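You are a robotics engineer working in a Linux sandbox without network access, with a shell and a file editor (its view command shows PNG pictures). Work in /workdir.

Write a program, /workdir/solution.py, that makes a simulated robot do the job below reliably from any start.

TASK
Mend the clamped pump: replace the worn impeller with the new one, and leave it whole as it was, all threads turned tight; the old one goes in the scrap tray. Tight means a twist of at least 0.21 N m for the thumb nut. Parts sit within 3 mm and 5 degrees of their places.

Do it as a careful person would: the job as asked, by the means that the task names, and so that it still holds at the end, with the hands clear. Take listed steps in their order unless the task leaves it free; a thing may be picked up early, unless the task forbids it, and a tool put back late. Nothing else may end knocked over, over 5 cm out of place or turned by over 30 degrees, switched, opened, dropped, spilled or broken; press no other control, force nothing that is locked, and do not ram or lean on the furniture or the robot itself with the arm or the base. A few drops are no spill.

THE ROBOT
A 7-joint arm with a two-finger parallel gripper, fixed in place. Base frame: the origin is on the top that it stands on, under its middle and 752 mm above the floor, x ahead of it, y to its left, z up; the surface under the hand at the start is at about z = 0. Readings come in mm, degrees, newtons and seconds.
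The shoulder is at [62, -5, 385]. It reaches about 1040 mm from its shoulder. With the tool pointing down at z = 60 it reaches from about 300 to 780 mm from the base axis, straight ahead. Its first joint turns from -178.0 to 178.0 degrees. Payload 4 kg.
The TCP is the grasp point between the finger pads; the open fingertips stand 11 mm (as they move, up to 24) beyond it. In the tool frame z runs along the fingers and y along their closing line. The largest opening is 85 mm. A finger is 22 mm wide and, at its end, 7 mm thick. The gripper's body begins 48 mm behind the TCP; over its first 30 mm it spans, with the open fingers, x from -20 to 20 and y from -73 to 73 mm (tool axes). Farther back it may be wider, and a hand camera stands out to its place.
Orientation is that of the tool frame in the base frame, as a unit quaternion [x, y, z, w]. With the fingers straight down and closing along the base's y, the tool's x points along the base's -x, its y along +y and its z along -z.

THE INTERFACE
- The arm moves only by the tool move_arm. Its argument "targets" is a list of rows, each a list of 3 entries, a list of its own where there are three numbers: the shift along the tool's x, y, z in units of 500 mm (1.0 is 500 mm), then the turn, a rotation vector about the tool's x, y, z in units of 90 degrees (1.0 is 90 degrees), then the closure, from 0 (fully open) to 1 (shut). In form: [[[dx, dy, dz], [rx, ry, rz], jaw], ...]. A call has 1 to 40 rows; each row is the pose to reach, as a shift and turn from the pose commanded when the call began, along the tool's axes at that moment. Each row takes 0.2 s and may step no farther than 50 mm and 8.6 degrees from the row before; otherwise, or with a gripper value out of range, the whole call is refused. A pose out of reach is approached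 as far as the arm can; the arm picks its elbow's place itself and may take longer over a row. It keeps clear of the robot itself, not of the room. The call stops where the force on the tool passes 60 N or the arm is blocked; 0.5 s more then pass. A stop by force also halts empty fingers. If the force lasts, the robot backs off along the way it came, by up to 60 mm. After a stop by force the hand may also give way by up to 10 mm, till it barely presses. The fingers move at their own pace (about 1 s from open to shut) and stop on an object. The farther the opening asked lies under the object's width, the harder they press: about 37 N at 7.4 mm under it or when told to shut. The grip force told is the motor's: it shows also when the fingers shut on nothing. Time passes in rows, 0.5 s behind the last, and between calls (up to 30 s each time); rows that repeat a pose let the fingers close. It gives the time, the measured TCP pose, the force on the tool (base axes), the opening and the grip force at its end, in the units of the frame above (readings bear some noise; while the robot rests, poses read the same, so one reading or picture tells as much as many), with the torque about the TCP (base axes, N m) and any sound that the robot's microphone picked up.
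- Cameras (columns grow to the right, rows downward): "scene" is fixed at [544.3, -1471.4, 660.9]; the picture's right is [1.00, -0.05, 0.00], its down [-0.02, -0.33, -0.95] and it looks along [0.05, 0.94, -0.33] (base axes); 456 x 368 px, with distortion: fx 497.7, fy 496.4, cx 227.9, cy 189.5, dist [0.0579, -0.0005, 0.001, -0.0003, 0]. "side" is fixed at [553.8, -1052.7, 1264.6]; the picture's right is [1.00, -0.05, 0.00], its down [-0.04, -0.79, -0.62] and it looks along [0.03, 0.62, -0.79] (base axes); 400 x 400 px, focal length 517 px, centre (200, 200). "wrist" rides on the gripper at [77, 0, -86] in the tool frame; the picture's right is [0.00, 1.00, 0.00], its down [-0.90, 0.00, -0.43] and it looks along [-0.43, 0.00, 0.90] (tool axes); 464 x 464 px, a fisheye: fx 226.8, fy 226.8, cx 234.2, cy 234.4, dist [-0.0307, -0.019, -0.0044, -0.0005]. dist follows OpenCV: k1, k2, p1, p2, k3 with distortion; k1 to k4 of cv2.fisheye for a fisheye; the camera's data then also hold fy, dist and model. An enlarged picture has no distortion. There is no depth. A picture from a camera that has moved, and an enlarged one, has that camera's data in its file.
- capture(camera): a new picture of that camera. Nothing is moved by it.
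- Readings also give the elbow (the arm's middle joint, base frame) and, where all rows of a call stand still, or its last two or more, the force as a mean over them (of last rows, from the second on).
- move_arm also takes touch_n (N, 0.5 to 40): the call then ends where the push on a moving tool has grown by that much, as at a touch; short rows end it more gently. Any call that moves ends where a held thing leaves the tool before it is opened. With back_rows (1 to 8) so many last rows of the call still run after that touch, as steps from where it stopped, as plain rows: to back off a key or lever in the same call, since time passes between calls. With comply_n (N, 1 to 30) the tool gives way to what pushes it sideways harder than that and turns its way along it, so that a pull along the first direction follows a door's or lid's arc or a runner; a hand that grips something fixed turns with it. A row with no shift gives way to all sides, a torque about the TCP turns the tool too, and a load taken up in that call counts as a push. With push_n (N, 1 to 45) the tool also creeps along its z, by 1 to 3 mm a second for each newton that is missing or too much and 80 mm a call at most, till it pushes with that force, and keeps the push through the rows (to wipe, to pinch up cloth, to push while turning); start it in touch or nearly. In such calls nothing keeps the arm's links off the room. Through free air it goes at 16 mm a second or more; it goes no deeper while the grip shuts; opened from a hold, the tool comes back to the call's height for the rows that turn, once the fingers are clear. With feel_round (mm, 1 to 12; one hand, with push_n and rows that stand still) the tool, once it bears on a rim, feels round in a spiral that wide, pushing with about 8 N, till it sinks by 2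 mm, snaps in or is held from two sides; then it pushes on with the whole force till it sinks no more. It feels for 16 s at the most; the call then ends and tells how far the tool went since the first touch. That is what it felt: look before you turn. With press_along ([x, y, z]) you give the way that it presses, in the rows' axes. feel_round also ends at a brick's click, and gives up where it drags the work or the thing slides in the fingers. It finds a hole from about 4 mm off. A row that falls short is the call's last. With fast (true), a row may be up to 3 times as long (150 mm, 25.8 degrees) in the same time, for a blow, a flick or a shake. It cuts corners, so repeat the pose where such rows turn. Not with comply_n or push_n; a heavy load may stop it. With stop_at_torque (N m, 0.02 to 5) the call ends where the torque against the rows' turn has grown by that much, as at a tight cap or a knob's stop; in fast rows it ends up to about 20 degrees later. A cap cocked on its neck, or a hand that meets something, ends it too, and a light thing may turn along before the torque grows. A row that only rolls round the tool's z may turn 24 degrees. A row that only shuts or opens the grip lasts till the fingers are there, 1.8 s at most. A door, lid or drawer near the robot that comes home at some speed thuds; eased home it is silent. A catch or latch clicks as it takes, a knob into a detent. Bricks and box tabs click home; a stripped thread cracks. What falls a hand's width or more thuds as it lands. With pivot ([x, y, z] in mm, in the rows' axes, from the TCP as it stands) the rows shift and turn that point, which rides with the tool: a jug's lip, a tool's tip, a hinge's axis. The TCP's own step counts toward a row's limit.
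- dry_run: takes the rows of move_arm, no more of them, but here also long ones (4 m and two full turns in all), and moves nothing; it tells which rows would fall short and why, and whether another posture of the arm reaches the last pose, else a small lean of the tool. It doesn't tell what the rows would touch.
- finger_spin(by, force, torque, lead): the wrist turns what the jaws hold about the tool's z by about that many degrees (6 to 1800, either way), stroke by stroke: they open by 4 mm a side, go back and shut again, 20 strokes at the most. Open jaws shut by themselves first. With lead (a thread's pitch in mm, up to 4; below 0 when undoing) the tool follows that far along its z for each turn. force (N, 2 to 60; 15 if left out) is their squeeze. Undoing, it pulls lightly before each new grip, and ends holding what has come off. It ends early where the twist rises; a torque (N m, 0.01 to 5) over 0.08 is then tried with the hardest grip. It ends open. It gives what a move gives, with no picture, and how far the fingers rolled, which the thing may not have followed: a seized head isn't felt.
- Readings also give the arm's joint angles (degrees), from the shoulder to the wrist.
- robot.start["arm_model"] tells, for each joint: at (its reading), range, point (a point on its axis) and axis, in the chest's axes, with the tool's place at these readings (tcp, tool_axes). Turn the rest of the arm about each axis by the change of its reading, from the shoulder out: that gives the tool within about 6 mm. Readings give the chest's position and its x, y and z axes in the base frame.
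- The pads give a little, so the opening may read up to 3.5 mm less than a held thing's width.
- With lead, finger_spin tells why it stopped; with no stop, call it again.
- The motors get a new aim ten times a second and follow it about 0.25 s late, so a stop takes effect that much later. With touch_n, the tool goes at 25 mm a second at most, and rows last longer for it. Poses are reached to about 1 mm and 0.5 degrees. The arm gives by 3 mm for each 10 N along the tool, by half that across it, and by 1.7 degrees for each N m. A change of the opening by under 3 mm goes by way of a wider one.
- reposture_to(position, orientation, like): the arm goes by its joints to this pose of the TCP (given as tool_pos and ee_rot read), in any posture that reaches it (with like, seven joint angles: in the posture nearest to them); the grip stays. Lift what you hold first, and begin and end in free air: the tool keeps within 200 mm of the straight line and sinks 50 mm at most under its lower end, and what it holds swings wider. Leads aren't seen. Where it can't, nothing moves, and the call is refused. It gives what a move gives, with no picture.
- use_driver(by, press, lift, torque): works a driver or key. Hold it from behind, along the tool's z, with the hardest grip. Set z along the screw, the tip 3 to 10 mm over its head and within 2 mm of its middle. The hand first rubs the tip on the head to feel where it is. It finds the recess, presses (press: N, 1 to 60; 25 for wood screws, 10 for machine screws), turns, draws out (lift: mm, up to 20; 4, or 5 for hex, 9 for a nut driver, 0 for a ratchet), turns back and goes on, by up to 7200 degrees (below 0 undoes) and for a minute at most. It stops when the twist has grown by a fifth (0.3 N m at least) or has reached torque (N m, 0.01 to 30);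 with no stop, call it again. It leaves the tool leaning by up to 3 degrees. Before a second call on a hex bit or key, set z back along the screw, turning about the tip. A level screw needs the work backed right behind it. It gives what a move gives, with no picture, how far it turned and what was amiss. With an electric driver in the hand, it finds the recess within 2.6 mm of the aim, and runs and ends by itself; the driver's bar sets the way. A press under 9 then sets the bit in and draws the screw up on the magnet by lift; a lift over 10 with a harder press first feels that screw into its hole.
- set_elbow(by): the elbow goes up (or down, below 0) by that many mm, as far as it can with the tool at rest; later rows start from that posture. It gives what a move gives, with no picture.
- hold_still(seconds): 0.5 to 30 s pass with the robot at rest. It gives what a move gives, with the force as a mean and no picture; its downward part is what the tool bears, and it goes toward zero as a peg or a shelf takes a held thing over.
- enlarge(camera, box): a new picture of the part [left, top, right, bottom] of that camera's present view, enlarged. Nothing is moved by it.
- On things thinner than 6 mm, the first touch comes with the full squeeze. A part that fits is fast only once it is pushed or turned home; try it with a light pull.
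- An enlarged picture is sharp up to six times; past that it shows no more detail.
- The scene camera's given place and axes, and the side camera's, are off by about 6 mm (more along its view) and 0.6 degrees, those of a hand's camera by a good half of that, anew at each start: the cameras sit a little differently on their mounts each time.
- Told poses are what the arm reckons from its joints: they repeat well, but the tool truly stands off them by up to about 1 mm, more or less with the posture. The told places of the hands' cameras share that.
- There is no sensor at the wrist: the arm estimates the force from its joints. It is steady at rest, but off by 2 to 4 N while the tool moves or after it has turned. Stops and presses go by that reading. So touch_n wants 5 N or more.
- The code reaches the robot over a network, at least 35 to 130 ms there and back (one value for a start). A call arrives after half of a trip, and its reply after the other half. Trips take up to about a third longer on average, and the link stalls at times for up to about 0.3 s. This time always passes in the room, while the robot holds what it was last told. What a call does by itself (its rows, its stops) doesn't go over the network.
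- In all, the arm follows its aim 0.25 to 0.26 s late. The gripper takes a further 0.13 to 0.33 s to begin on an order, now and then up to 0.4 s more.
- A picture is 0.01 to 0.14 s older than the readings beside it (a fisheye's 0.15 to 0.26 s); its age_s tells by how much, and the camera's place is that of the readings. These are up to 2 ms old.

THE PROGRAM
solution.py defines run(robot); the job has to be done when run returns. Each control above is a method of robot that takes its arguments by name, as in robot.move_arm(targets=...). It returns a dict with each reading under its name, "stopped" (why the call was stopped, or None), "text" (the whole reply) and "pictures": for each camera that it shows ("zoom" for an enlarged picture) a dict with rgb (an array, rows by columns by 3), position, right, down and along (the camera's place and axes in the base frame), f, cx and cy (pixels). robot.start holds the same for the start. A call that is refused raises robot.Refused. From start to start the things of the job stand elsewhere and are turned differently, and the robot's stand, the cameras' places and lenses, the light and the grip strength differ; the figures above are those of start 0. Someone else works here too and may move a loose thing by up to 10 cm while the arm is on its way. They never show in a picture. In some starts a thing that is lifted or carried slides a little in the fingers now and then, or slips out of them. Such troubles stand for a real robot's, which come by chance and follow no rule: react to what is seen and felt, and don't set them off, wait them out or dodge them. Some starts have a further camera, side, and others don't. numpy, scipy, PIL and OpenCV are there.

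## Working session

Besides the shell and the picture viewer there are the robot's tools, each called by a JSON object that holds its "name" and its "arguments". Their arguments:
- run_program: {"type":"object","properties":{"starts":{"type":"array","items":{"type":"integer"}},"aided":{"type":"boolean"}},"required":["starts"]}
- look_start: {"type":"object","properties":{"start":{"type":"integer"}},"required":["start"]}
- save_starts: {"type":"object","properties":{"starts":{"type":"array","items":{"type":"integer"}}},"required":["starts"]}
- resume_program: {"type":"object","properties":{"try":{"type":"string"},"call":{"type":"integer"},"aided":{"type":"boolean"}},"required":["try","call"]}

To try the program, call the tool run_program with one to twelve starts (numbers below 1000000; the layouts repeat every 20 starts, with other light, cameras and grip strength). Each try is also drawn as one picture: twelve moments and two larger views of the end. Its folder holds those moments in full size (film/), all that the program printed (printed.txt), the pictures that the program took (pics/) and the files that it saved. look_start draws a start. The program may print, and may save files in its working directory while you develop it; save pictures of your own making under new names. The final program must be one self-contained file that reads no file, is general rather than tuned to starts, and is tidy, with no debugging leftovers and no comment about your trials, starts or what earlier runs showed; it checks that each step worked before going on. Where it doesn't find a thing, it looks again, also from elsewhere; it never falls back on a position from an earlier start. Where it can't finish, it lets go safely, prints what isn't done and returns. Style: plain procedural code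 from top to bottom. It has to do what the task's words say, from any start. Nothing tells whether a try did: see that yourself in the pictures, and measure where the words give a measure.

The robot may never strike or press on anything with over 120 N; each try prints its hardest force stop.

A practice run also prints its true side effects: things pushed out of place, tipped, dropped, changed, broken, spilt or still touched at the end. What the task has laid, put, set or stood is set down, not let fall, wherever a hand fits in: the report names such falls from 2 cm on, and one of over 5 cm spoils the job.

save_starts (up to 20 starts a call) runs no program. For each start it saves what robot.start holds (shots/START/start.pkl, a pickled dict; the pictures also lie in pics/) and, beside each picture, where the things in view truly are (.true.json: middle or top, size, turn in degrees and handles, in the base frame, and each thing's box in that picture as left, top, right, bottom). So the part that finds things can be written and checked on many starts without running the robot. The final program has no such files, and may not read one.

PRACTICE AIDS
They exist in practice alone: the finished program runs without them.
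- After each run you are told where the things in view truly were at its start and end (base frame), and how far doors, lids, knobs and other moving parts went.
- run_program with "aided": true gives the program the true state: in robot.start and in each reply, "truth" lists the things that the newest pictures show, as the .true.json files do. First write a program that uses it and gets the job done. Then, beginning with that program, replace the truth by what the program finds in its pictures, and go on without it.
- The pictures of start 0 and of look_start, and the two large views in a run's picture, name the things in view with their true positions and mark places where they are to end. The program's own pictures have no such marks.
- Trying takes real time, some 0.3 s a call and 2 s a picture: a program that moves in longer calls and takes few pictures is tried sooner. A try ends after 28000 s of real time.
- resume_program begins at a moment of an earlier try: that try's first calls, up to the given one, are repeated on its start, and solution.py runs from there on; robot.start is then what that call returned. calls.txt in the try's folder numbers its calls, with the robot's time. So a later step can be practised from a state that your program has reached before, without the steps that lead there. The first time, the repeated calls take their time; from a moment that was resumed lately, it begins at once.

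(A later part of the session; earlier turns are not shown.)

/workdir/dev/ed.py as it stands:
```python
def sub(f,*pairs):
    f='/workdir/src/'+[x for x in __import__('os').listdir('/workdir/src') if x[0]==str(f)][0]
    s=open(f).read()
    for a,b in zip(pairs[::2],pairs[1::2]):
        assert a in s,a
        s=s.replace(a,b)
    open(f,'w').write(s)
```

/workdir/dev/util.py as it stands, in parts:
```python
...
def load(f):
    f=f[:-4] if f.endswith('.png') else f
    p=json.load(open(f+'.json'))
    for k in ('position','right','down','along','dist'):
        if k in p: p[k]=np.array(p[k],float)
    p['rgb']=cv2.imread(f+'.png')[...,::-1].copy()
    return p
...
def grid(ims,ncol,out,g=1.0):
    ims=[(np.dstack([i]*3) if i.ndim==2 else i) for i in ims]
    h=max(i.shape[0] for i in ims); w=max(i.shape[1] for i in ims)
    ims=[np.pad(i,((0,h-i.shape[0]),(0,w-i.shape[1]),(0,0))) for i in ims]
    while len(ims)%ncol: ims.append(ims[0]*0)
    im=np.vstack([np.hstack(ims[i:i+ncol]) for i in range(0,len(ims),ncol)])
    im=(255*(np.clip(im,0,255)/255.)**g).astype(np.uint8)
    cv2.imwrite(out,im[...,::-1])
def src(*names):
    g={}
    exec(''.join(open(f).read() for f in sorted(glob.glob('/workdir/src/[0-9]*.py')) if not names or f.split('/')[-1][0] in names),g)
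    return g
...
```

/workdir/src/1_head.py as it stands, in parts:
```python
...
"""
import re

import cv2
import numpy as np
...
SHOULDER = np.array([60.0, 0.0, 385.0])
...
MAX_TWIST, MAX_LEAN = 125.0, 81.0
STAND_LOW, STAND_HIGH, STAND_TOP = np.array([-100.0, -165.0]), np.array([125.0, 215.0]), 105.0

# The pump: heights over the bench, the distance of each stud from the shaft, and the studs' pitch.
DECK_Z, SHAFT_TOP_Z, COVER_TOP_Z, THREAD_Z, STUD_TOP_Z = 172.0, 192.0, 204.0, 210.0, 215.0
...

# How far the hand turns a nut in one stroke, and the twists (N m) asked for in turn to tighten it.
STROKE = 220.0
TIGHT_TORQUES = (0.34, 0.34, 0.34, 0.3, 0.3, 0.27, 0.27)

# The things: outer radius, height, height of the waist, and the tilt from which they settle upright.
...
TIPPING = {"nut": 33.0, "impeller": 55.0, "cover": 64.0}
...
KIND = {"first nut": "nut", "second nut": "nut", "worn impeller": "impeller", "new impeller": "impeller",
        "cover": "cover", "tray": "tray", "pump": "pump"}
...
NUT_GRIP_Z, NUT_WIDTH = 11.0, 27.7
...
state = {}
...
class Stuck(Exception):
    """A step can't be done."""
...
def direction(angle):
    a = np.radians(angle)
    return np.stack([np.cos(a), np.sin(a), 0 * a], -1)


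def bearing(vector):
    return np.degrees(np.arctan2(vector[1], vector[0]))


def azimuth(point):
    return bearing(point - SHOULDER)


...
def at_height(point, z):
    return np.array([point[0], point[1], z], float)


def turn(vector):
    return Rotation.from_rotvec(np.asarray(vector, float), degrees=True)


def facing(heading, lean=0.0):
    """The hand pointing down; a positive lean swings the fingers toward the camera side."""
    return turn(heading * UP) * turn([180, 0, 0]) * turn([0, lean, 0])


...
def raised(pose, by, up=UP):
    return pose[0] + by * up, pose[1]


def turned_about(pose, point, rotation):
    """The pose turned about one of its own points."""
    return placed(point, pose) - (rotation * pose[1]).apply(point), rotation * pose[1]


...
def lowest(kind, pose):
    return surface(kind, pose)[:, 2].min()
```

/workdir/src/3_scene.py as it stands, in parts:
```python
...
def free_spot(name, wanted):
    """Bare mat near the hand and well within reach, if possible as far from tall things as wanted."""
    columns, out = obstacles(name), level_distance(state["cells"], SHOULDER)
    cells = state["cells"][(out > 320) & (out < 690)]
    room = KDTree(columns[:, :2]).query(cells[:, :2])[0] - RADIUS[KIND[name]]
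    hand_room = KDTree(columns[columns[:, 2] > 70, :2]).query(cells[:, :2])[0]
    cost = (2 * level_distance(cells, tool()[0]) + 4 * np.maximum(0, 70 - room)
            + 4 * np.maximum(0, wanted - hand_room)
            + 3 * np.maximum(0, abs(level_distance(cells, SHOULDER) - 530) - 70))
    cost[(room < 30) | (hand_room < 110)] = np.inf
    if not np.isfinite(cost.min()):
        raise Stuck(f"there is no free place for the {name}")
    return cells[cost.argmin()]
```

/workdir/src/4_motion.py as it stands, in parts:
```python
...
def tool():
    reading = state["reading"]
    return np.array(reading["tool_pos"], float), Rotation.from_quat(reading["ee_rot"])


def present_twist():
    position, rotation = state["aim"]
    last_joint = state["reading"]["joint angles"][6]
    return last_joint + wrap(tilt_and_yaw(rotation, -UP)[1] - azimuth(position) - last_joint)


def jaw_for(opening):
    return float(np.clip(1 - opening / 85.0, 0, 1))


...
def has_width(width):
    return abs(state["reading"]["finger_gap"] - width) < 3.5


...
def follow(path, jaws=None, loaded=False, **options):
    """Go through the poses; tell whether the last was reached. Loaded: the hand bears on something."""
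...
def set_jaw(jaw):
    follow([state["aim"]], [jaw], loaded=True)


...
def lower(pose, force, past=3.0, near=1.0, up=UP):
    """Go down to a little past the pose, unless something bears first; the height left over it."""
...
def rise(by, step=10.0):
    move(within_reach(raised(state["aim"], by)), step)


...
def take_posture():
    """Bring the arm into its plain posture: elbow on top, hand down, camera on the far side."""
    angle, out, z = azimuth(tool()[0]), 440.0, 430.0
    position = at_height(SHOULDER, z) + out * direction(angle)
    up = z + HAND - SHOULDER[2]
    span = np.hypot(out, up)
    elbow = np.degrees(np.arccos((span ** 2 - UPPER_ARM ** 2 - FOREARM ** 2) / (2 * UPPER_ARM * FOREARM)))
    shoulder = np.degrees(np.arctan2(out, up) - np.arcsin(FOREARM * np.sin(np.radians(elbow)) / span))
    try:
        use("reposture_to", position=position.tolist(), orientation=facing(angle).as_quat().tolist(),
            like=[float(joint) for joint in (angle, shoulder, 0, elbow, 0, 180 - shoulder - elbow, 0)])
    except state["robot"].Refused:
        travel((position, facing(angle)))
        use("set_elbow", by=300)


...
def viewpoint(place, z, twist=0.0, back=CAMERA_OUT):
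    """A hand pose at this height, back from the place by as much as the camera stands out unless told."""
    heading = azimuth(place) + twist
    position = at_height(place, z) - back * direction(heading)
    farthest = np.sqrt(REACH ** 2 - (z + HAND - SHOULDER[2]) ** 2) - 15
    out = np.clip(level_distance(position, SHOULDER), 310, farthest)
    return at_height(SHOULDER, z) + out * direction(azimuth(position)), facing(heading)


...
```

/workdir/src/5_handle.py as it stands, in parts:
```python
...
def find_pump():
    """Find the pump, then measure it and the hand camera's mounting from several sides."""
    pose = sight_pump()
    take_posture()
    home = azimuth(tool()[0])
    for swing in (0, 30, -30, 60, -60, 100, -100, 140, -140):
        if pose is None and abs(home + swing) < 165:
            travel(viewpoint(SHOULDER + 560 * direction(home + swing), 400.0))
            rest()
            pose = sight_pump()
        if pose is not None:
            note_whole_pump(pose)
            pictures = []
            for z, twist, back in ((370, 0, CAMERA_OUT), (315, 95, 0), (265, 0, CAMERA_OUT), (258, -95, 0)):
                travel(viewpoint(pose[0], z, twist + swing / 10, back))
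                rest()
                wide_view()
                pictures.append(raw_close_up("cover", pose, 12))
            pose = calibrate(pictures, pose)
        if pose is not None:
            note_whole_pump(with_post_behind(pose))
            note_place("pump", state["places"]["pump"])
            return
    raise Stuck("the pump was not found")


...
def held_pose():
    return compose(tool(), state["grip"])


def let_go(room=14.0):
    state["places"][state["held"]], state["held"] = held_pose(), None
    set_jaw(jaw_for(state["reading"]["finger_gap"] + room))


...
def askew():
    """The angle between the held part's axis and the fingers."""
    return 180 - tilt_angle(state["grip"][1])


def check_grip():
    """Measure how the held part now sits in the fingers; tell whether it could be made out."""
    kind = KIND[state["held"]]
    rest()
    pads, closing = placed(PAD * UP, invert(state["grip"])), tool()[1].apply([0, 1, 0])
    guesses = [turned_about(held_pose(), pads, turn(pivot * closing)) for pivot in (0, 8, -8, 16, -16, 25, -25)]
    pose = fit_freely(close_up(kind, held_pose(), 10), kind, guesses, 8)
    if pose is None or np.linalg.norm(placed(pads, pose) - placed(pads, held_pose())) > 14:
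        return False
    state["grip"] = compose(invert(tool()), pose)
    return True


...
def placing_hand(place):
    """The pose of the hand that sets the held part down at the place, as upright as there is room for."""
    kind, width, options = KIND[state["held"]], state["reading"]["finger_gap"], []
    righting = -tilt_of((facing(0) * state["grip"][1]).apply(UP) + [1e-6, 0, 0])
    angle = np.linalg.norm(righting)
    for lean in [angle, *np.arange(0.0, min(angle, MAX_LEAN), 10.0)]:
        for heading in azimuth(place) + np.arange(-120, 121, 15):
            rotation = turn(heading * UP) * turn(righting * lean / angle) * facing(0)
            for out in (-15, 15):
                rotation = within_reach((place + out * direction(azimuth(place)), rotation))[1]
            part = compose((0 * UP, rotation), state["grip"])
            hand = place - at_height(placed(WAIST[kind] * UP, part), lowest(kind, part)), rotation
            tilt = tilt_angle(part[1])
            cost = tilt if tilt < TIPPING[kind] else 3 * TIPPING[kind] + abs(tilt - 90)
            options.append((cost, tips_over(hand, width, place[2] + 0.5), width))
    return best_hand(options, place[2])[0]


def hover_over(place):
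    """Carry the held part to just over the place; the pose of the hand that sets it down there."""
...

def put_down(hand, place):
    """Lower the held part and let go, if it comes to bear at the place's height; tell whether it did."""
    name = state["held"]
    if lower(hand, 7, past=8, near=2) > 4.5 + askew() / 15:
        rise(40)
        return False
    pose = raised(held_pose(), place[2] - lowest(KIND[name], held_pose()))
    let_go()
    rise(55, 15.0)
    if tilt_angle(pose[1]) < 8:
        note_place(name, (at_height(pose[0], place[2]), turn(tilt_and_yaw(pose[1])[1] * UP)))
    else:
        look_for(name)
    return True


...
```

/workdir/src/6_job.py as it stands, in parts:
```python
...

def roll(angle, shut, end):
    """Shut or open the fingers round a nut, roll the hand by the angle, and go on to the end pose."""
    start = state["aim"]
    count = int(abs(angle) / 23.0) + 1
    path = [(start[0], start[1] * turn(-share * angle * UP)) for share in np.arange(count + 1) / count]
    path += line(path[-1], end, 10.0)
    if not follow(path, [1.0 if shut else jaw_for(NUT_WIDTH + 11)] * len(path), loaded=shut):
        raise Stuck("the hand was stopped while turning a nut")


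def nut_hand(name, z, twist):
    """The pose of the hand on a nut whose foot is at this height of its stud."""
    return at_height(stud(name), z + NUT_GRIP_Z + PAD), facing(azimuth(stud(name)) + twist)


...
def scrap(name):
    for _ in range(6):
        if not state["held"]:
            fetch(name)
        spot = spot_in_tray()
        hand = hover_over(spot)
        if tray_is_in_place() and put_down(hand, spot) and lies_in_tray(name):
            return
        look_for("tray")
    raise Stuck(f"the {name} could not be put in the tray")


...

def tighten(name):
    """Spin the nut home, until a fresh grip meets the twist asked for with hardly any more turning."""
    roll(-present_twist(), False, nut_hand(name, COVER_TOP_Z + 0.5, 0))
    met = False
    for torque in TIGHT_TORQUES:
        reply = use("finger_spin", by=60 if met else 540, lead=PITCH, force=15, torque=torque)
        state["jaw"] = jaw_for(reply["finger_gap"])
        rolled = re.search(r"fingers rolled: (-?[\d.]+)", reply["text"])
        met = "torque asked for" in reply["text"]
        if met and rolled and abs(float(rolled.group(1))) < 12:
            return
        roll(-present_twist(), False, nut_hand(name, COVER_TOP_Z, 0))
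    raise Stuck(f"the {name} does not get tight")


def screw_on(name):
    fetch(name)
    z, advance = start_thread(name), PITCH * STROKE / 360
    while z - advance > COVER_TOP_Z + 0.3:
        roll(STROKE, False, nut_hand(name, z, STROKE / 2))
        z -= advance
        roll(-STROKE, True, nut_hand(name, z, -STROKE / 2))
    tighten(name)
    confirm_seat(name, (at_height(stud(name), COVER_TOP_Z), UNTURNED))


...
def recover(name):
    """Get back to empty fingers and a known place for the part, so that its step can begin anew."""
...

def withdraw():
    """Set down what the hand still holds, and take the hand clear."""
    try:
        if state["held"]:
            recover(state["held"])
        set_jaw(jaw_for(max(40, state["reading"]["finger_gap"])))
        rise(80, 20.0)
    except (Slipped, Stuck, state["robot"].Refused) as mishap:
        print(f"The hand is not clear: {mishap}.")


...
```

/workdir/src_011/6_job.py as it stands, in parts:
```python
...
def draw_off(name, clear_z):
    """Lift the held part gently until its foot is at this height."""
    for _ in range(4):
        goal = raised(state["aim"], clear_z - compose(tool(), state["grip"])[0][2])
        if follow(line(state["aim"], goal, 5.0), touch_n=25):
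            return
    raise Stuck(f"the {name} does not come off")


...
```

```bash
cd /workdir/dev && python3 - <<'E'
from ed import sub
sub(1, '''import re

import cv2''', '''import cv2''',
'''STAND_LOW, STAND_HIGH, STAND_TOP = np.array([-100.0, -165.0]), np.array([125.0, 215.0]), 105.0
''', '''
# Its stand: two corners, the top, and the azimuths between which the arm stays clear of the mast.
STAND_LOW, STAND_HIGH, STAND_TOP = np.array([-100.0, -165.0]), np.array([125.0, 215.0]), 105.0
RIGHTMOST, LEFTMOST = -150.0, 88.0
''', '''# How far the hand turns a nut in one stroke, and the twists (N m) asked for in turn to tighten it.
STROKE = 220.0
TIGHT_TORQUES = (0.34, 0.34, 0.34, 0.3, 0.3, 0.27, 0.27)
''', '''# How far the hand turns a nut in one stroke, and the twist (N m) that a tight nut must withstand.
STROKE = 220.0
TIGHT_TORQUE = 0.3
''')
sub(3, '''    cells = state["cells"][(out > 320) & (out < 690)]
''', '''    cells = state["cells"][(out > 320) & (out < 690)]
    cells = cells[(azimuth(cells) > RIGHTMOST) & (azimuth(cells) < LEFTMOST)]
''')
sub(1, '''    return np.degrees(np.arctan2(vector[1], vector[0]))''', '''    return np.degrees(np.arctan2(vector[..., 1], vector[..., 0]))''')
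sub(4, '''    angle, out, z = azimuth(tool()[0]), 440.0, 430.0
''', '''    angle, out, z = np.clip(azimuth(tool()[0]), RIGHTMOST, LEFTMOST - 10), 440.0, 430.0
''', '''    return at_height(SHOULDER, z) + out * direction(azimuth(position)), facing(heading)
''', '''    angle = np.clip(azimuth(position), RIGHTMOST, LEFTMOST + 10)
    return at_height(SHOULDER, z) + out * direction(angle), facing(heading)
''')
sub(5, '''        if pose is None and abs(home + swing) < 165:''', '''        if pose is None and RIGHTMOST < home + swing < LEFTMOST:''',
'''    guesses = [turned_about(held_pose(), pads, turn(pivot * closing)) for pivot in (0, 8, -8, 16, -16, 25, -25)]
''', '''    guesses = [raised(turned_about(held_pose(), pads, turn(pivot * closing)), -slide)
               for pivot in (0, 8, -8, 16, -16, 25, -25) for slide in (0, 5, 10)]
''', '''            cost = tilt if tilt < TIPPING[kind] else 3 * TIPPING[kind] + abs(tilt - 90)
''', '''            cost = tilt if tilt < TIPPING[kind] else 3 * TIPPING[kind] + abs(tilt - 90) + 90 * (tilt > 97)
''', '''def put_down(hand, place):
    """Lower the held part and let go, if it comes to bear at the place's height; tell whether it did."""
    name = state["held"]
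    if lower(hand, 7, past=8, near=2) > 4.5 + askew() / 15:
''', '''def put_down(hand, place, slack):
    """Lower the held part and let go, if it bears no more than slack over the place; tell whether it did."""
    name = state["held"]
    if lower(hand, 7, past=8, near=2) > slack + askew() / 15:
''', '''    for _ in range(4):
        spot = free_spot(state["held"], 150 if askew() < 12 else 300)
        if put_down(hover_over(spot), spot):
''', '''    for slack in (4.5, 14, 14, 20):
        spot = free_spot(state["held"], 150 if askew() < 12 else 300)
        if put_down(hover_over(spot), spot, slack):
''')
sub(6, '''def roll(angle, shut, end):
    """Shut or open the fingers round a nut, roll the hand by the angle, and go on to the end pose."""
    start = state["aim"]
    count = int(abs(angle) / 23.0) + 1
    path = [(start[0], start[1] * turn(-share * angle * UP)) for share in np.arange(count + 1) / count]
''', '''def rolling(angle, step):
    """Poses that roll the hand about its own axis, beginning with the present one."""
    position, rotation = state["aim"]
    return [(position, rotation * turn(-done * UP)) for done in np.linspace(0, angle, int(abs(angle) / step) + 2)]


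def roll(angle, shut, end):
    """Shut or open the fingers round a nut, roll the hand by the angle, and go on to the end pose."""
    path = rolling(angle, 23.0)
''', '''put_down(hand, spot) and''', '''put_down(hand, spot, 14) and''')
s=open('../src/6_job.py').read()
a=s.index('def tighten'); b=s.index('def screw_on')
s=s[:a]+'''def tighten(name):
    """Turn the nut home, until it withstands a fresh grip at once. Each stroke ends with a firm turn."""
    for _ in range(8):
        roll(STROKE / 2 - present_twist(), False, nut_hand(name, COVER_TOP_Z, STROKE / 2))
        set_jaw(1.0)
        follow(rolling(40 - STROKE, 10.0), loaded=True, stop_at_torque=TIGHT_TORQUE)
        withstood = "torque" in (state["reading"]["stopped"] or "") and present_twist() > STROKE / 2 - 25
        follow(rolling(-40, 8.0), loaded=True)
        if withstood and has_width(NUT_WIDTH):
            set_jaw(jaw_for(NUT_WIDTH + 14))
            return
    raise Stuck(f"the {name} does not get tight")


'''+s[b:]
a=s.index('def withdraw'); b=s.index('def run')
s=s[:a]+'''def empty_hand():
    """Set down what the hand still holds: on a free spot, or else on whatever is below it."""
    try:
        recover(state["held"])
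    except Stuck:
        if state["held"]:
            lower(raised(state["aim"], -lowest(KIND[state["held"]], held_pose())), 7)
            let_go()


def withdraw():
    """Take the hand clear, with nothing left in it."""
    try:
        if state["held"]:
            empty_hand()
        set_jaw(jaw_for(max(40, state["reading"]["finger_gap"])))
        rise(80, 20.0)
    except (Slipped, Stuck, state["robot"].Refused) as mishap:
        print(f"The hand is not clear: {mishap}.")


'''+s[b:]
open('../src/6_job.py','w').write(s)
E
cat > /tmp/t.py <<'E'
from util import *
import time
g=src('1','2')
UP=g['UP'];turn=g['turn']
for n,pos,yaw in ((255,[116.3,-491.6,224.7],-44.6),(259,[430.0,-471.2,54.7],37.6),(265,[240.1,-288.8,54.4],31.7),(271,[0.3,-318.9,54.4],-10.7)):
    p=pickle.load(open(f'../runs/025_start11/fit_{n:04d}.pkl','rb'))[0]
    pose=(np.array(pos),turn(yaw*UP)); t=time.time()
    for s in (0,2.5,5,7.5,10,12.5):
        q=g['search'](p,g['OUTLINE']['cover'],g['raised'](pose,-s),8,g['yawed'](pose[1],'cover',12))
        q,k=g['refine'](p,g['OUTLINE']['cover'],q,np.array([3,3,3,4,4,4]))
        print(n,s,q[0]-pos,g['tilt_and_yaw'](q[1]),round(k,2))
    print(time.time()-t)
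E
cp /tmp/t.py t.py; python3 t.py
```

```text
255 0 [-2.54 -3.42 -2.61] (array([-0.8 , -0.51,  0.  ]), np.float64(-44.779910360069415)) 0.49
255 2.5 [-0.86 -0.92 -7.09] (array([-0.16, -0.13,  0.  ]), np.float64(-44.32507533420594)) 1.0
255 5 [-0.86 -0.93 -7.1 ] (array([-0.17, -0.11,  0.  ]), np.float64(-44.32831838995059)) 1.0
255 7.5 [-0.85 -0.92 -7.1 ] (array([-0.16, -0.14,  0.  ]), np.float64(-44.324306495724656)) 1.0
255 10 [-0.88 -0.94 -7.11] (array([-0.21, -0.09,  0.  ]), np.float64(-44.33116787403744)) 1.0
255 12.5 [-0.86 -0.94 -7.12] (array([-0.2 , -0.11,  0.  ]), np.float64(-44.33005357691753)) 0.96
0.3385913372039795
259 0 [ 3.  -3.4 -0.7] (array([ 0.16, -1.46,  0.  ]), np.float64(37.01733986143596)) 0.45
259 2.5 [-0.6  -0.56 -7.09] (array([-0.15, -0.08,  0.  ]), np.float64(37.96275741609328)) 0.99
259 5 [-0.59 -0.59 -7.09] (array([-0.2 , -0.11,  0.  ]), np.float64(37.9589203593705)) 0.99
259 7.5 [-0.59 -0.58 -7.09] (array([-0.18, -0.1 ,  0.  ]), np.float64(37.957613533253344)) 0.99
259 10 [-0.6  -0.58 -7.08] (array([-0.18, -0.08,  0.  ]), np.float64(37.968389322203954)) 0.99
259 12.5 [-0.56 -0.6  -7.09] (array([-0.23, -0.14,  0.  ]), np.float64(37.945940432873876)) 0.99
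0.3204066753387451
265 0 [ 2.58 -3.51 -0.94] (array([ 0.11, -0.59,  0.  ]), np.float64(31.466652085190898)) 0.46
265 2.5 [-0.18 -0.37 -7.37] (array([-0.26,  0.22,  0.  ]), np.float64(32.001289576026096)) 1.0
265 5 [-0.17 -0.37 -7.37] (array([-0.27,  0.18,  0.  ]), np.float64(31.99230671497447)) 1.0
265 7.5 [-0.17 -0.39 -7.38] (array([-0.3 ,  0.18,  0.  ]), np.float64(31.99531575150943)) 1.0
265 10 [-0.17 -0.37 -7.38] (array([-0.28,  0.19,  0.  ]), np.float64(31.996078975003293)) 1.0
265 12.5 [-0.16 -0.38 -7.35] (array([-0.26,  0.18,  0.  ]), np.float64(31.98369968809607)) 1.0
0.3142573833465576
271 0 [-0.97 -2.99 -3.13] (array([-0., -0.,  0.]), np.float64(-10.435106292522697)) 0.47
271 2.5 [-0.35 -0.45 -7.22] (array([ 0.  , -0.13,  0.  ]), np.float64(-10.482972706248026)) 1.0
271 5 [-0.35 -0.49 -7.21] (array([-0.05, -0.12,  0.  ]), np.float64(-10.490415126599185)) 1.0
271 7.5 [-0.34 -0.47 -7.23] (array([-0.04, -0.13,  0.  ]), np.float64(-10.49539230887655)) 1.0
271 10 [-0.34 -0.47 -7.24] (array([-0.05, -0.13,  0.  ]), np.float64(-10.491286892453008)) 1.0
271 12.5 [-0.36 -0.53 -7.28] (array([-0.17, -0.09,  0.  ]), np.float64(-10.490133119291544)) 0.97
0.3143925666809082
```

```bash
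cd /workdir && ls runs/024_start1 | head -20; n=$(grep -n "^> recover (cover" runs/024_start1/printed.txt | head -1 | cut -d: -f1); tail -n +$n runs/024_start1/printed.txt | grep -v refine | cut -c1-190 | head -90
```

```text
calls.txt
film
film.png
fit_0547.pkl
fit_0550.pkl
fit_0553.pkl
fit_0556.pkl
fit_0559.pkl
fit_0562.pkl
fit_0565.pkl
fit_0568.pkl
fit_0571.pkl
fit_0577.pkl
fit_0578.pkl
fit_0581.pkl
fit_0584.pkl
fit_0587.pkl
fit_0612.pkl
fit_0615.pkl
fit_0618.pkl
> recover (cover) #571 t=1086.0 real=241
   #572 move_a1 t=1087.6 ([244.5 111.9 80.0] <d 60.0 t-17.2,10.0>) F[-0.7 -0.1 2.1] Tz-0.09 g51.9/0 q[26, 47, -19, 132, 42, 30, -24] ez675 stops so far: 1, the hardest at 66 N
   #573 move_a5 t=1089.2 ([244.2 111.5 120.8] <d 59.9 t-17.1,9.9>) F[-2.0 0.5 0.5] Tz-0.03 g51.9/0 q[22, 40, -25, 132, 37, 37, -19] ez708 stops so far: 1, the hardest at 66 N
> look_for (cover) #573 t=1089.2 real=243
   #574 move_a20 t=1094.0 ([376.6 -183.4 320.7] <d -29.9 t-0.1,-0.2>) F[0.3 0.3 0.0] Tz-0.04 g51.9/0 q[-46, 14, -19, 108, 5, 58, -5] ez793 stops so far: 1, the hardest at 66 N
   #575 move_a1 t=1094.9 ([376.8 -183.2 320.4] <d -29.9 t0.1,-0.1>) F[0.9 0.8 0.5] Tz-0.01 g51.9/0 q[-46, 14, -19, 108, 5, 59, -5] ez793 stops so far: 1, the hardest at 66 N
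= guesses_in (pic576 cover ([443.3 -221.9 0.0] <u 0.0 t0.0,0.0>)) -> (([484.2 -181.2 192.0] <u 135.0 t0.0,0.0>) ([521.7 246.4 0.0] <u 0.0 t0.0,0.0>) ([414.0 366.9 0.0] <u 0.0 t0.0,0.0>))
> examine (cover ([484.2 -181.2 192.0] <u 135.0 t0.0,0.0>)) #578 t=1094.9 real=254
   #579 move_a17 t=1100.0 ([482.2 -190.5 366.0] <d 76.8 t-0.2,-0.1>) F[0.2 -0.1 1.7] Tz-0.1 g85.2/0 q[-52, 29, -44, 84, 20, 75, 83] ez755 stops so far: 1, the hardest at 66 N
   #580 move_a1 t=1100.8 ([482.3 -190.4 365.5] <d 76.7 t-0.1,-0.1>) F[-0.8 -0.6 1.0] Tz-0.12 g85.2/0 q[-52, 29, -44, 84, 20, 75, 83] ez755 stops so far: 1, the hardest at 66 N
   #582 move_a29 t=1107.5 ([490.2 -172.2 366.4] <d -123.1 t0.1,0.1>) F[-2.9 1.3 3.5] Tz-0.29 g85.2/0 q[-21, 23, 1, 85, 0, 72, -101] ez772 stops so far: 1, the hardest at 66 N
   #583 move_a1 t=1108.3 ([490.1 -172.4 366.2] <d -123.0 t0.0,0.2>) F[-2.9 1.6 3.2] Tz-0.28 g85.2/0 q[-21, 23, 1, 85, 0, 72, -101] ez772 stops so far: 1, the hardest at 66 N
   #585 move_a15 t=1112.1 ([474.5 -177.6 365.8] <d -23.0 t-0.2,0.0>) F[0.5 -0.7 -0.1] Tz-0.09 g85.2/0 q[-36, 23, -18, 87, 7, 72, -6] ez774 stops so far: 1, the hardest at 66 N
   #586 move_a1 t=1112.9 ([474.9 -177.1 365.5] <d -23.2 t-0.2,0.0>) F[0.8 -0.9 -0.5] Tz-0.12 g85.2/0 q[-35, 23, -18, 87, 7, 72, -7] ez774 stops so far: 1, the hardest at 66 N
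> examine (cover ([521.7 246.4 0.0] <u 0.0 t0.0,0.0>)) #587 t=1112.9 real=296
   #588 move_a22 t=1146.6 ([527.8 239.0 342.3] <d 128.0 t-0.1,0.1>) F[-2.5 1.8 3.5] Tz-0.25 g85.2/0 q[0, 43, -55, 73, 34, 81, 76] ez698 stops so far: 1, the hardest at 66 N
   #589 move_a1 t=1147.4 ([527.9 238.7 342.1] <d 127.9 t-0.1,0.1>) F[-2.5 1.3 3.3] Tz-0.26 g85.2/0 q[0, 43, -55, 73, 34, 81, 76] ez698 stops so far: 1, the hardest at 66 N
   #591 move_a29 t=1154.1 ([518.3 256.0 341.4] <d -71.7 t0.1,-0.1>) F[-0.9 0.7 0.4] Tz-0.13 g85.2/0 q[25, 32, -7, 74, 4, 73, -104] ez741 stops so far: 1, the hardest at 66 N
   #592 move_a1 t=1154.9 ([519.1 256.0 341.7] <d -71.8 t0.1,-0.1>) F[-0.1 -0.2 -0.2] Tz-0.23 g85.2/0 q[25, 32, -7, 74, 4, 73, -104] ez740 stops so far: 1, the hardest at 66 N
   #594 move_a15 t=1158.7 ([512.8 240.6 341.4] <d 28.0 t0.2,0.2>) F[0.2 -1.7 2.8] Tz-0.08 g85.2/0 q[10, 34, -31, 76, 17, 74, -13] ez735 stops so far: 1, the hardest at 66 N
   #595 move_a1 t=1159.5 ([512.8 241.2 341.5] <d 28.0 t0.1,0.1>) F[0.3 -0.8 0.6] Tz-0.03 g85.2/0 q[10, 34, -31, 76, 17, 74, -13] ez735 stops so far: 1, the hardest at 66 N
> examine (cover ([414.0 366.9 0.0] <u 0.0 t0.0,0.0>)) #596 t=1159.5 real=333
   #597 move_a17 t=1167.3 ([422.0 361.6 341.5] <d 146.1 t0.0,0.0>) F[-3.2 0.8 3.5] Tz-0.18 g85.2/0 q[15, 42, -58, 76, 36, 80, 74] ez700 stops so far: 1, the hardest at 66 N
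   #598 move_a1 t=1168.1 ([422.3 361.4 341.5] <d 145.9 t0.0,0.0>) F[-2.4 0.8 3.4] Tz-0.11 g85.2/0 q[15, 42, -58, 76, 35, 80, 74] ez700 stops so far: 1, the hardest at 66 N
   #600 move_a29 t=1174.8 ([408.6 375.3 341.5] <d -54.1 t0.1,0.1>) F[1.3 -0.7 0.1] Tz-0.06 g85.2/0 q[41, 31, -9, 77, 5, 72, -105] ez746 stops so far: 1, the hardest at 66 N
   #601 move_a1 t=1175.6 ([408.2 374.7 342.2] <d -54.0 t0.1,0.1>) F[0.2 -1.2 0.9] Tz-0.07 g85.2/0 q[41, 31, -9, 77, 5, 72, -105] ez747 stops so far: 1, the hardest at 66 N
   #603 move_a15 t=1179.4 ([407.3 360.0 341.5] <d 46.4 t0.0,-0.4>) F[0.4 -1.0 1.2] Tz-0.08 g85.2/0 q[25, 33, -35, 80, 20, 73, -15] ez739 stops so far: 1, the hardest at 66 N
   #604 move_a1 t=1180.2 ([407.5 360.0 341.5] <d 46.2 t0.0,-0.4>) F[1.0 0.0 0.9] Tz-0.11 g85.2/0 q[25, 33, -35, 80, 20, 73, -16] ez739 stops so far: 1, the hardest at 66 N
   #606 move_a21 t=1188.6 ([415.4 -294.6 320.3] <d 69.8 t-0.2,0.0>) F[0.4 -0.2 1.1] Tz-0.12 g85.2/0 q[-65, 31, -40, 90, 21, 67, 91] ez749 stops so far: 1, the hardest at 66 N
   #607 move_a1 t=1189.4 ([416.2 -294.3 320.5] <d 69.8 t-0.3,0.1>) F[0.7 0.4 2.3] Tz-0.13 g85.2/0 q[-65, 31, -40, 90, 21, 67, 91] ez749 stops so far: 1, the hardest at 66 N
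= guesses_in (pic608 cover ([443.3 -221.9 0.0] <u 0.0 t0.0,0.0>)) -> (([484.2 -181.2 192.0] <u 135.0 t0.0,0.0>))
   #609 move_a29 t=1196.4 ([492.0 -163.1 319.9] <d -130.1 t0.0,-0.1>) F[-1.8 0.9 3.2] Tz-0.26 g85.2/0 q[-16, 25, 7, 91, -3, 64, -106] ez766 stops so far: 1, the hardest at 66 N
   #610 move_a1 t=1197.2 ([492.1 -163.0 320.0] <d -129.9 t0.0,-0.1>) F[-1.7 0.6 3.2] Tz-0.23 g85.2/0 q[-16, 25, 6, 91, -3, 64, -106] ez766 stops so far: 1, the hardest at 66 N
= guesses_in (pic611 cover ([443.3 -221.9 0.0] <u 0.0 t0.0,0.0>)) -> (([484.2 -181.2 192.0] <u 135.0 t0.0,0.0>) ([256.8 -411.9 0.0] <u 0.0 t0.0,0.0>))
> examine (cover ([256.8 -411.9 0.0] <u 0.0 t0.0,0.0>)) #612 t=1197.2 real=369
   #613 move_a25 t=1203.7 ([249.4 -417.5 326.1] <d 35.6 t-0.1,-0.1>) F[1.7 -1.2 1.2] Tz-0.11 g85.2/0 q[-84, 27, -28, 90, 13, 66, 90] ez761 stops so far: 1, the hardest at 66 N
   #614 move_a1 t=1204.5 ([249.5 -417.3 326.3] <d 35.6 t-0.1,-0.0>) F[1.2 -0.9 0.2] Tz-0.11 g85.2/0 q[-84, 27, -28, 90, 13, 66, 89] ez761 stops so far: 1, the hardest at 66 N
   #616 move_a30 t=1211.3 ([265.8 -409.6 314.0] <d -164.7 t0.1,0.5>) F[-3.6 2.3 4.9] Tz-0.35 g85.2/0 q[-51, 26, 18, 92, -8, 64, -94] ez764 stops so far: 1, the hardest at 66 N
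   #617 move_a1 t=1212.1 ([265.6 -409.5 314.0] <d -164.6 t0.1,0.4>) F[-4.7 1.4 4.6] Tz-0.38 g85.2/0 q[-51, 25, 17, 92, -8, 64, -94] ez764 stops so far: 1, the hardest at 66 N
   #619 move_a16 t=1216.1 ([252.4 -402.9 340.0] <d -64.1 t0.4,0.2>) F[-0.2 -0.2 1.4] Tz-0.04 g85.2/0 q[-68, 22, -4, 91, 2, 67, -1] ez774 stops so far: 1, the hardest at 66 N
   #620 move_a1 t=1216.9 ([252.6 -403.1 339.9] <d -64.2 t0.4,0.2>) F[0.2 0.5 1.5] Tz-0.07 g85.2/0 q[-68, 22, -4, 91, 2, 67, -1] ez774 stops so far: 1, the hardest at 66 N
= fit_silhouettes ((pic615 pic618 pic621) cover [256.8 -411.9 0.0] ((pump ([484.2 -181.2 172.0] <u 135.0 t0.0,0.0>)))) -> ([261.3 -409.2 10.6] <u -47.6 t1.9,-0.0>)
= examine  -> ([261.3 -410.2 42.6] <d -47.6 t1.9,-0.0>)
= look_for  -> ([261.3 -410.2 42.6] <d -47.6 t1.9,-0.0>)
> pick_up (cover) #621 t=1216.9 real=392
= grasp_for (cover ([261.3 -410.2 42.6] <d -47.6 t1.9,-0.0>) ()) -> (([222.9 -368.2 44.0] <d -47.6 t1.9,-0.0>) 19.00)
   #622 move_a10 t=1223.3 ([223.2 -369.7 98.0] <d -47.6 t1.9,-0.2>) F[0.3 -1.0 1.8] Tz-0.05 g35.1/0 q[-70, 43, -5, 113, 5, 26, 14] ez694 stops so far: 1, the hardest at 66 N
   #623 move_a1 t=1224.1 ([223.2 -369.9 98.4] <d -47.5 t1.8,-0.2>) F[-0.5 -1.2 0.8] Tz-0.06 g35.1/0 q[-70, 43, -5, 113, 5, 26, 14] ez694 stops so far: 1, the hardest at 66 N
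= grasp_for (cover ([261.3 -410.2 42.6] <d -47.6 t1.9,-0.0>) ()) -> (([222.9 -368.2 44.0] <d -47.6 t1.9,-0.0>) 19.00)
   #625 move_a7 t=1226.2 ([223.4 -369.3 67.9] <d -47.5 t1.8,-0.2>) F[1.4 1.0 1.1] Tz0.04 g35.1/0 q[-70, 47, -4, 114, 5, 21, 14] ez673 stops so far: 1, the hardest at 66 N
   #626 move_a1 t=1227.0 ([223.4 -369.1 68.0] <d -47.5 t1.8,-0.2>) F[1.7 0.2 0.3] Tz0.01 g35.1/0 q[-70, 47, -4, 114, 5, 21, 14] ez673 stops so far: 1, the hardest at 66 N
   #627 move_a1 t=1227.8 ([223.4 -369.2 68.1] <d -47.5 t1.8,-0.2>) F[1.7 0.6 0.6] Tz0.0 g35.1/0 q[-70, 47, -4, 114, 5, 21, 14] ez673 stops so far: 1, the hardest at 66 N
   #628 move_a1 t=1228.7 ([222.3 -369.2 67.9] <d -47.5 t1.8,-0.2>) F[0.3 1.2 1.0] Tz-0.01 g35.1/0 q[-70, 47, -4, 114, 5, 21, 14] ez673 stops so far: 1, the hardest at 66 N
   #629 move_a1 t=1229.5 ([222.4 -369.2 68.0] <d -47.5 t1.8,-0.2>) F[0.1 1.0 1.2] Tz-0.02 g35.1/0 q[-70, 47, -4, 114, 5, 21, 14] ez673 stops so far: 1, the hardest at 66 N
   #630 move_a1 t=1230.3 ([223.0 -369.1 68.1] <d -47.6 t1.9,0.3>) F[1.3 0.1 -0.2] Tz0.0 g35.1/0 q[-69, 47, -3, 113, 6, 22, 14] ez672 stops so far: 1, the hardest at 66 N
   #631 move_a9 t=1232.7 ([223.2 -368.0 43.6] <d -47.6 t1.9,0.3>) F[0.5 2.2 0.6] Tz0.02 g35.1/0 q[-69, 50, -3, 113, 6, 18, 14] ez654 stops so far: 1, the hardest at 66 N
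= lower (([222.9 -368.2 44.0] <d -47.6 t1.9,-0.0>) 10) -> -0.37
   #632 move_a1 t=1234.1 ([223.1 -368.0 43.8] <d -47.6 t1.8,-0.2>) F[-0.7 0.5 1.0] Tz0.05 g18.9/40 q[-69, 50, -3, 114, 6, 18, 14] ez654 stops so far: 1, the hardest at 66 N
= take_hold (cover ([261.3 -410.2 42.6] <d -47.6 t1.9,-0.0>) 19.00) -> True
> draw_off (10.01) #632 t=1234.1 real=405
   #633 move_a4 t=1235.5 ([222.6 -368.1 59.2] <d -47.6 t1.9,-0.2>) F[0.5 -0.1 -2.4] Tz-0.06 g18.9/40 q[-70, 48, -4, 114, 5, 20, 14] ez666 stops so far: 1, the hardest at 66 N
> park () #633 t=1235.5 real=407
= free_spot (cover 300) -> [350.0 -360.0 0.0]
= placing_hand ([350.0 -360.0 0.0]) -> ([335.7 -333.6 106.6] <d -51.5 t29.7,33.9>)
   #634 move_a25 t=1241.7 ([336.6 -334.5 160.7] <d -51.8 t29.8,34.2>) F[0.1 2.8 -3.7] Tz0.01 g18.9/40 q[-48, 67, -2, 56, 6, 102, -6] ez548 stops so far: 1, the hardest at 66 N
> put_down (([335.7 -333.6 106.6] <d -51.5 t29.7,33.9>) [350.0 -360.0 0.0]) #634 t=1241.7 real=413
   #635 move_a21 t=1246.8 ([335.6 -333.1 101.7] <d -51.9 t29.8,33.9>) F[-1.3 0.0 0.2] Tz-0.01 g18.9/41 q[-49, 73, -4, 55, 7, 98, -8] ez511 stops so far: 1, the hardest at 66 N | stopped in r
= lower (([335.7 -333.6 106.6] <d -51.5 t29.7,33.9>) 7) -> -4.93
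   #636 move_a1 t=1248.3 ([335.7 -333.1 101.8] <d -51.7 t29.8,33.9>) F[-1.4 -0.4 1.3] Tz-0.04 g32.7/0 q[-49, 73, -4, 55, 7, 98, -8] ez511 stops so far: 1, the hardest at 66 N
   #637 move_a4 t=1249.7 ([335.9 -334.0 157.5] <d -51.7 t29.7,34.0>) F[-0.8 0.3 -0.1] Tz0.06 g32.7/0 q[-49, 67, -4, 56, 7, 102, -7] ez548 stops so far: 1, the hardest at 66 N
> look_for (cover) #637 t=1249.7 real=419
   #638 move_a12 t=1252.8 ([308.5 -308.7 320.9] <d -50.6 t0.2,-0.2>) F[-0.5 -2.4 2.4] Tz0.25 g32.7/0 q[-60, 18, -10, 102, 3, 60, -3] ez786 stops so far: 1, the hardest at 66 N
   #639 move_a1 t=1253.7 ([308.8 -308.7 320.2] <d -50.6 t0.3,-0.1>) F[-0.2 -2.0 2.6] Tz0.25 g32.7/0 q[-60, 18, -10, 102, 3, 60, -3] ez786 stops so far: 1, the hardest at 66 N
= guesses_in (pic640 cover ([358.2 -367.2 62.0] <d -51.8 t30.0,34.0>)) -> (([333.6 -349.4 0.0] <u 0.0 t0.0,0.0>) ([523.2 245.8 0.0] <u 0.0 t0.0,0.0>))
> examine (cover ([333.6 -349.4 0.0] <u 0.0 t0.0,0.0>)) #642 t=1253.7 real=427
   #643 move_a18 t=1259.2 ([326.6 -357.1 174.0] <d 48.2 t-0.1,-0.0>) F[-0.4 -2.0 2.7] Tz0.16 g85.2/0 q[-76, 41, -34, 104, 32, 45, 73] ez704 stops so far: 1, the hardest at 66 N
   #644 move_a1 t=1260.0 ([326.8 -357.0 174.3] <d 48.0 t-0.1,-0.0>) F[-1.0 -2.0 2.2] Tz0.16 g85.2/0 q[-76, 41, -34, 104, 32, 45, 73] ez704 stops so far: 1, the hardest at 66 N
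   #646 move_a29 t=1266.6 ([343.2 -345.0 174.4] <d -151.9 t0.0,-0.1>) F[-3.3 -0.5 5.2] Tz-0.13 g85.2/0 q[-37, 37, 20, 105, -18, 41, -85] ez721 stops so far: 1, the hardest at 66 N
   #647 move_a1 t=1267.4 ([343.0 -345.1 174.2] <d -151.6 t0.1,-0.1>) F[-3.1 -0.9 5.0] Tz-0.12 g85.2/0 q[-38, 37, 20, 105, -18, 41, -84] ez721 stops so far: 1, the hardest at 66 N
   #649 move_a15 t=1271.2 ([327.5 -341.0 173.9] <d -51.8 t-0.1,0.1>) F[0.3 -2.4 2.8] Tz0.27 g85.2/0 q[-57, 35, -8, 107, 8, 38, -7] ez729 stops so far: 1, the hardest at 66 N
   #650 move_a1 t=1272.0 ([327.6 -341.2 173.9] <d -52.0 t-0.1,0.1>) F[-1.0 -1.7 2.9] Tz0.25 g85.2/0 q[-57, 35, -8, 107, 7, 38, -7] ez729 stops so far: 1, the hardest at 66 N
= fit_silhouettes ((pic645 pic648 pic651) cover [333.6 -349.4 0.0] ((pump ([484.2 -181.2 172.0] <u 135.0 t0.0,0.0>)))) -> ([330.6 -345.3 13.7] <u 125.7 t10.0,7.5>)
= examine  -> ([334.7 -350.8 44.9] <d 125.7 t10.0,7.5>)
= look_for  -> ([334.7 -350.8 44.9] <d 125.7 t10.0,7.5>)
= put_down  -> True
> pick_up (cover) #651 t=1272.0 real=444
= grasp_for (cover ([334.7 -350.8 44.9] <d 125.7 t10.0,7.5>) ()) -> (([297.4 -298.9 56.9] <d -54.2 t-14.4,-10.0>) 19.00)
   #652 move_a5 t=1277.5 ([287.9 -285.4 109.5] <d -54.2 t-14.2,-10.1>) F[-0.7 -3.6 2.9] Tz0.33 g34.8/0 q[-46, 37, 6, 140, 9, -14, -13] ez719 stops so far: 1, the hardest at 66 N
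   #653 move_a1 t=1278.3 ([287.9 -285.4 109.3] <d -54.3 t-14.2,-9.9>) F[-0.7 -2.4 3.4] Tz0.32 g34.8/0 q[-46, 38, 6, 140, 9, -14, -13] ez718 stops so far: 1, the hardest at 66 N
= grasp_for (cover ([334.7 -350.8 44.9] <d 125.7 t10.0,7.5>) ()) -> (([297.4 -298.9 56.9] <d -54.2 t-14.4,-10.0>) 19.00)
```

```bash
cd /workdir && grep -v refine runs/024_start1/printed.txt | grep -B4 "^> look_for (cover" | cut -c1-150 | tail -42
```

```text
--
= look_for  -> ([322.6 -307.9 44.2] <d -48.8 t9.8,6.6>)
= grasp_for (cover ([322.6 -307.9 44.2] <d -48.8 t9.8,6.6>) ()) -> (([364.3 -355.4 28.9] <d -48.4 t32.3,26.5>) 19.00)
   #767 move_a9 t=1479.0 ([387.4 -383.3 70.2] <d -48.2 t31.4,25.8>) F[0.5 1.0 2.3] Tz0.15 g34.8/0 q[-51, 84, -3, 30, 2, 107, 1] ez431 stops so far: 1,
   #768 move_a1 t=1479.8 ([387.6 -383.4 70.5] <d -48.1 t31.3,25.9>) F[-0.4 0.0 1.6] Tz0.05 g34.8/0 q[-51, 84, -3, 30, 2, 107, 1] ez432 stops so far: 1
> look_for (cover) #769 t=1479.8 real=637
--
   #798 move_a22 t=1529.2 ([337.7 -336.3 124.0] <d -50.4 t30.8,25.3>) F[-0.3 -0.1 1.4] Tz-0.01 g18.9/40 q[-53, 67, -4, 61, 3, 92, -2] ez552 stops so f
= lower (([338.0 -336.5 124.9] <d -50.4 t31.1,25.2>) 7) -> -0.92
   #799 move_a1 t=1530.6 ([337.7 -336.3 123.9] <d -50.3 t31.2,25.3>) F[0.9 -1.9 0.4] Tz-0.05 g32.7/0 q[-53, 67, -5, 61, 3, 93, -2] ez551 stops so far:
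   #800 move_a4 t=1532.1 ([337.9 -336.6 179.1] <d -50.2 t31.2,25.2>) F[0.5 -0.3 -0.6] Tz-0.07 g32.7/0 q[-53, 62, -4, 61, 3, 98, -2] ez583 stops so far
> look_for (cover) #800 t=1532.1 real=684
--
   #823 move_a22 t=1575.5 ([337.2 -335.1 124.1] <d -50.5 t30.7,25.3>) F[0.8 -0.7 0.9] Tz-0.06 g18.9/39 q[-53, 66, -5, 62, 4, 92, -3] ez554 stops so fa
= lower (([337.7 -335.8 125.1] <d -50.4 t30.8,25.5>) 7) -> -1.01
   #824 move_a1 t=1576.7 ([337.3 -335.8 124.0] <d -50.5 t30.7,25.3>) F[1.0 -0.9 -0.2] Tz-0.08 g32.7/0 q[-53, 66, -5, 61, 4, 92, -3] ez553 stops so far
   #825 move_a4 t=1578.1 ([337.6 -336.2 179.3] <d -50.5 t30.6,25.2>) F[-0.2 -0.1 -0.8] Tz-0.01 g32.7/0 q[-53, 62, -5, 61, 3, 97, -2] ez586 stops so fa
> look_for (cover) #825 t=1578.1 real=727
--
> pick_up (cover) #839 t=1600.3 real=750
= grasp_for (cover ([322.1 -321.8 43.0] <d -52.8 t8.8,5.7>) ()) -> (([360.6 -372.3 29.1] <d -52.6 t32.7,23.9>) 19.00)
   #840 move_a9 t=1606.5 ([382.0 -401.9 71.3] <d -52.5 t31.7,23.2>) F[0.3 0.0 1.5] Tz0.02 g34.8/0 q[-53, 84, -4, 27, 2, 108, -1] ez427 stops so far: 1
   #841 move_a1 t=1607.4 ([381.8 -401.4 70.8] <d -52.6 t31.8,23.2>) F[-0.1 -0.8 1.2] Tz-0.08 g34.8/0 q[-53, 84, -4, 28, 2, 107, -1] ez427 stops so far
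> look_for (cover) #842 t=1607.4 real=754
--
   #870 move_a22 t=1655.9 ([339.3 -335.6 123.6] <d -50.0 t30.5,25.6>) F[-0.2 0.8 1.6] Tz0.05 g18.9/40 q[-52, 67, -5, 61, 4, 92, -2] ez551 stops so far
= lower (([339.2 -336.1 124.5] <d -50.4 t30.7,25.7>) 7) -> -0.91
   #871 move_a1 t=1657.3 ([339.4 -335.7 123.6] <d -50.0 t30.5,25.6>) F[-0.4 0.7 1.8] Tz0.01 g32.7/0 q[-52, 67, -5, 61, 4, 92, -2] ez551 stops so far: 
   #872 move_a4 t=1658.7 ([339.1 -335.6 179.0] <d -50.1 t30.6,25.6>) F[0.2 -0.3 -0.4] Tz-0.15 g32.7/0 q[-52, 62, -5, 61, 3, 98, -2] ez584 stops so far
> look_for (cover) #872 t=1658.7 real=796
--
> pick_up (cover) #886 t=1680.7 real=818
= grasp_for (cover ([326.6 -316.4 44.1] <d -50.3 t7.7,7.9>) ()) -> (([366.9 -365.3 29.7] <d -50.7 t30.9,26.9>) 19.00)
   #887 move_a9 t=1686.7 ([391.2 -392.0 71.6] <d -50.6 t30.0,26.2>) F[1.0 1.1 -0.3] Tz0.02 g35.7/0 q[-50, 85, -3, 27, 3, 108, -2] ez425 stops so far: 
   #888 move_a1 t=1687.5 ([390.8 -392.2 71.3] <d -50.6 t30.0,26.2>) F[0.4 1.8 0.0] Tz0.0 g35.7/0 q[-50, 85, -3, 27, 3, 108, -2] ez424 stops so far: 1,
> look_for (cover) #889 t=1687.5 real=823
--
   #913 move_a22 t=1732.8 ([337.9 -335.1 124.7] <d -50.5 t30.7,25.5>) F[-2.7 -1.5 1.2] Tz-0.29 g18.9/40 q[-52, 66, -4, 61, 3, 92, -2] ez553 stops so f
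= lower (([338.3 -335.6 125.1] <d -50.4 t30.6,25.7>) 7) -> -0.41
   #914 move_a1 t=1734.2 ([337.9 -335.1 124.6] <d -50.5 t30.7,25.6>) F[-2.3 -1.6 0.4] Tz-0.3 g32.7/0 q[-52, 66, -4, 61, 3, 92, -2] ez553 stops so far:
   #915 move_a4 t=1735.6 ([337.8 -335.4 180.0] <d -50.5 t30.6,25.6>) F[-0.7 -2.1 -0.5] Tz-0.3 g32.7/0 q[-52, 61, -4, 61, 3, 97, -2] ez586 stops so far
> look_for (cover) #915 t=1735.6 real=869
```

```bash
cd /workdir && ls runs/024_start1/pics | grep png | sed -n '1,3p;60,75p'; sed -n '232,236p;305,309p' runs/024_start1/calls.txt; ls runs/024_start1/pics/*.png | wc -l
```

```text
1000_zoom.png
1003_zoom.png
598_wrist.png
772_zoom.png
775_zoom.png
778_zoom.png
781_zoom.png
784_zoom.png
787_wrist.png
788_zoom.png
789_zoom.png
790_zoom.png
793_zoom.png
796_zoom.png
799_zoom.png
802_zoom.png
806_wrist.png
807_zoom.png
808_zoom.png
232 500.9 s move_arm
233 501.9 s move_arm
234 502.0 s enlarge
235 502.8 s move_arm
236 504.4 s move_arm
305 629.3 s move_arm
306 630.1 s move_arm
307 630.2 s enlarge
308 631.2 s move_arm
309 636.0 s move_arm
136
```

```bash
cd /workdir/dev && cat > t.py <<'E'
from util import *
g=src('1','2');UP=g['UP'];turn=g['turn']
ims=[]
for f in sorted(glob.glob('../runs/024_start1/pics/*_zoom.png')):
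    p=load(f)
    if p['along'][2]>-0.5 and p['position'][2]<130:
        print(f,p['position'],p['along']); 
        pose=(np.array([322.6,-307.9,44.2]),turn([9.8,6.6,0])*g['facing'](-48.8))
        m=g['silhouette'](p,'cover',pose); im=p['rgb'].copy()
        cv2.drawContours(im,cv2.findContours(m,0,1)[0],-1,(255,0,255)); ims.append(im); ims.append((g['evidence'](p,'cover',[])+1)*127)
grid(ims[:4],4,'/tmp/f.png',0.7)
E
python3 t.py
```

```text
../runs/024_start1/pics/747_zoom.png [ 460.9 -470.1   85.5] [-0.59  0.7  -0.41]
../runs/024_start1/pics/766_zoom.png [ 461.6 -471.    84.1] [-0.59  0.7  -0.4 ]
../runs/024_start1/pics/784_zoom.png [ 462.5 -470.2   83.1] [-0.6   0.7  -0.39]
../runs/024_start1/pics/802_zoom.png [ 462.2 -470.3   83.8] [-0.6   0.69 -0.4 ]
../runs/024_start1/pics/821_zoom.png [ 464.4 -468.3   84.4] [-0.6   0.68 -0.41]
../runs/024_start1/pics/839_zoom.png [ 462.3 -470.4   85.3] [-0.59  0.69 -0.41]
../runs/024_start1/pics/914_zoom.png [ 450.1 -492.8   88. ] [-0.54  0.72 -0.43]
../runs/024_start1/pics/962_zoom.png [ 463.6 -480.1   87.7] [-0.59  0.69 -0.42]
```

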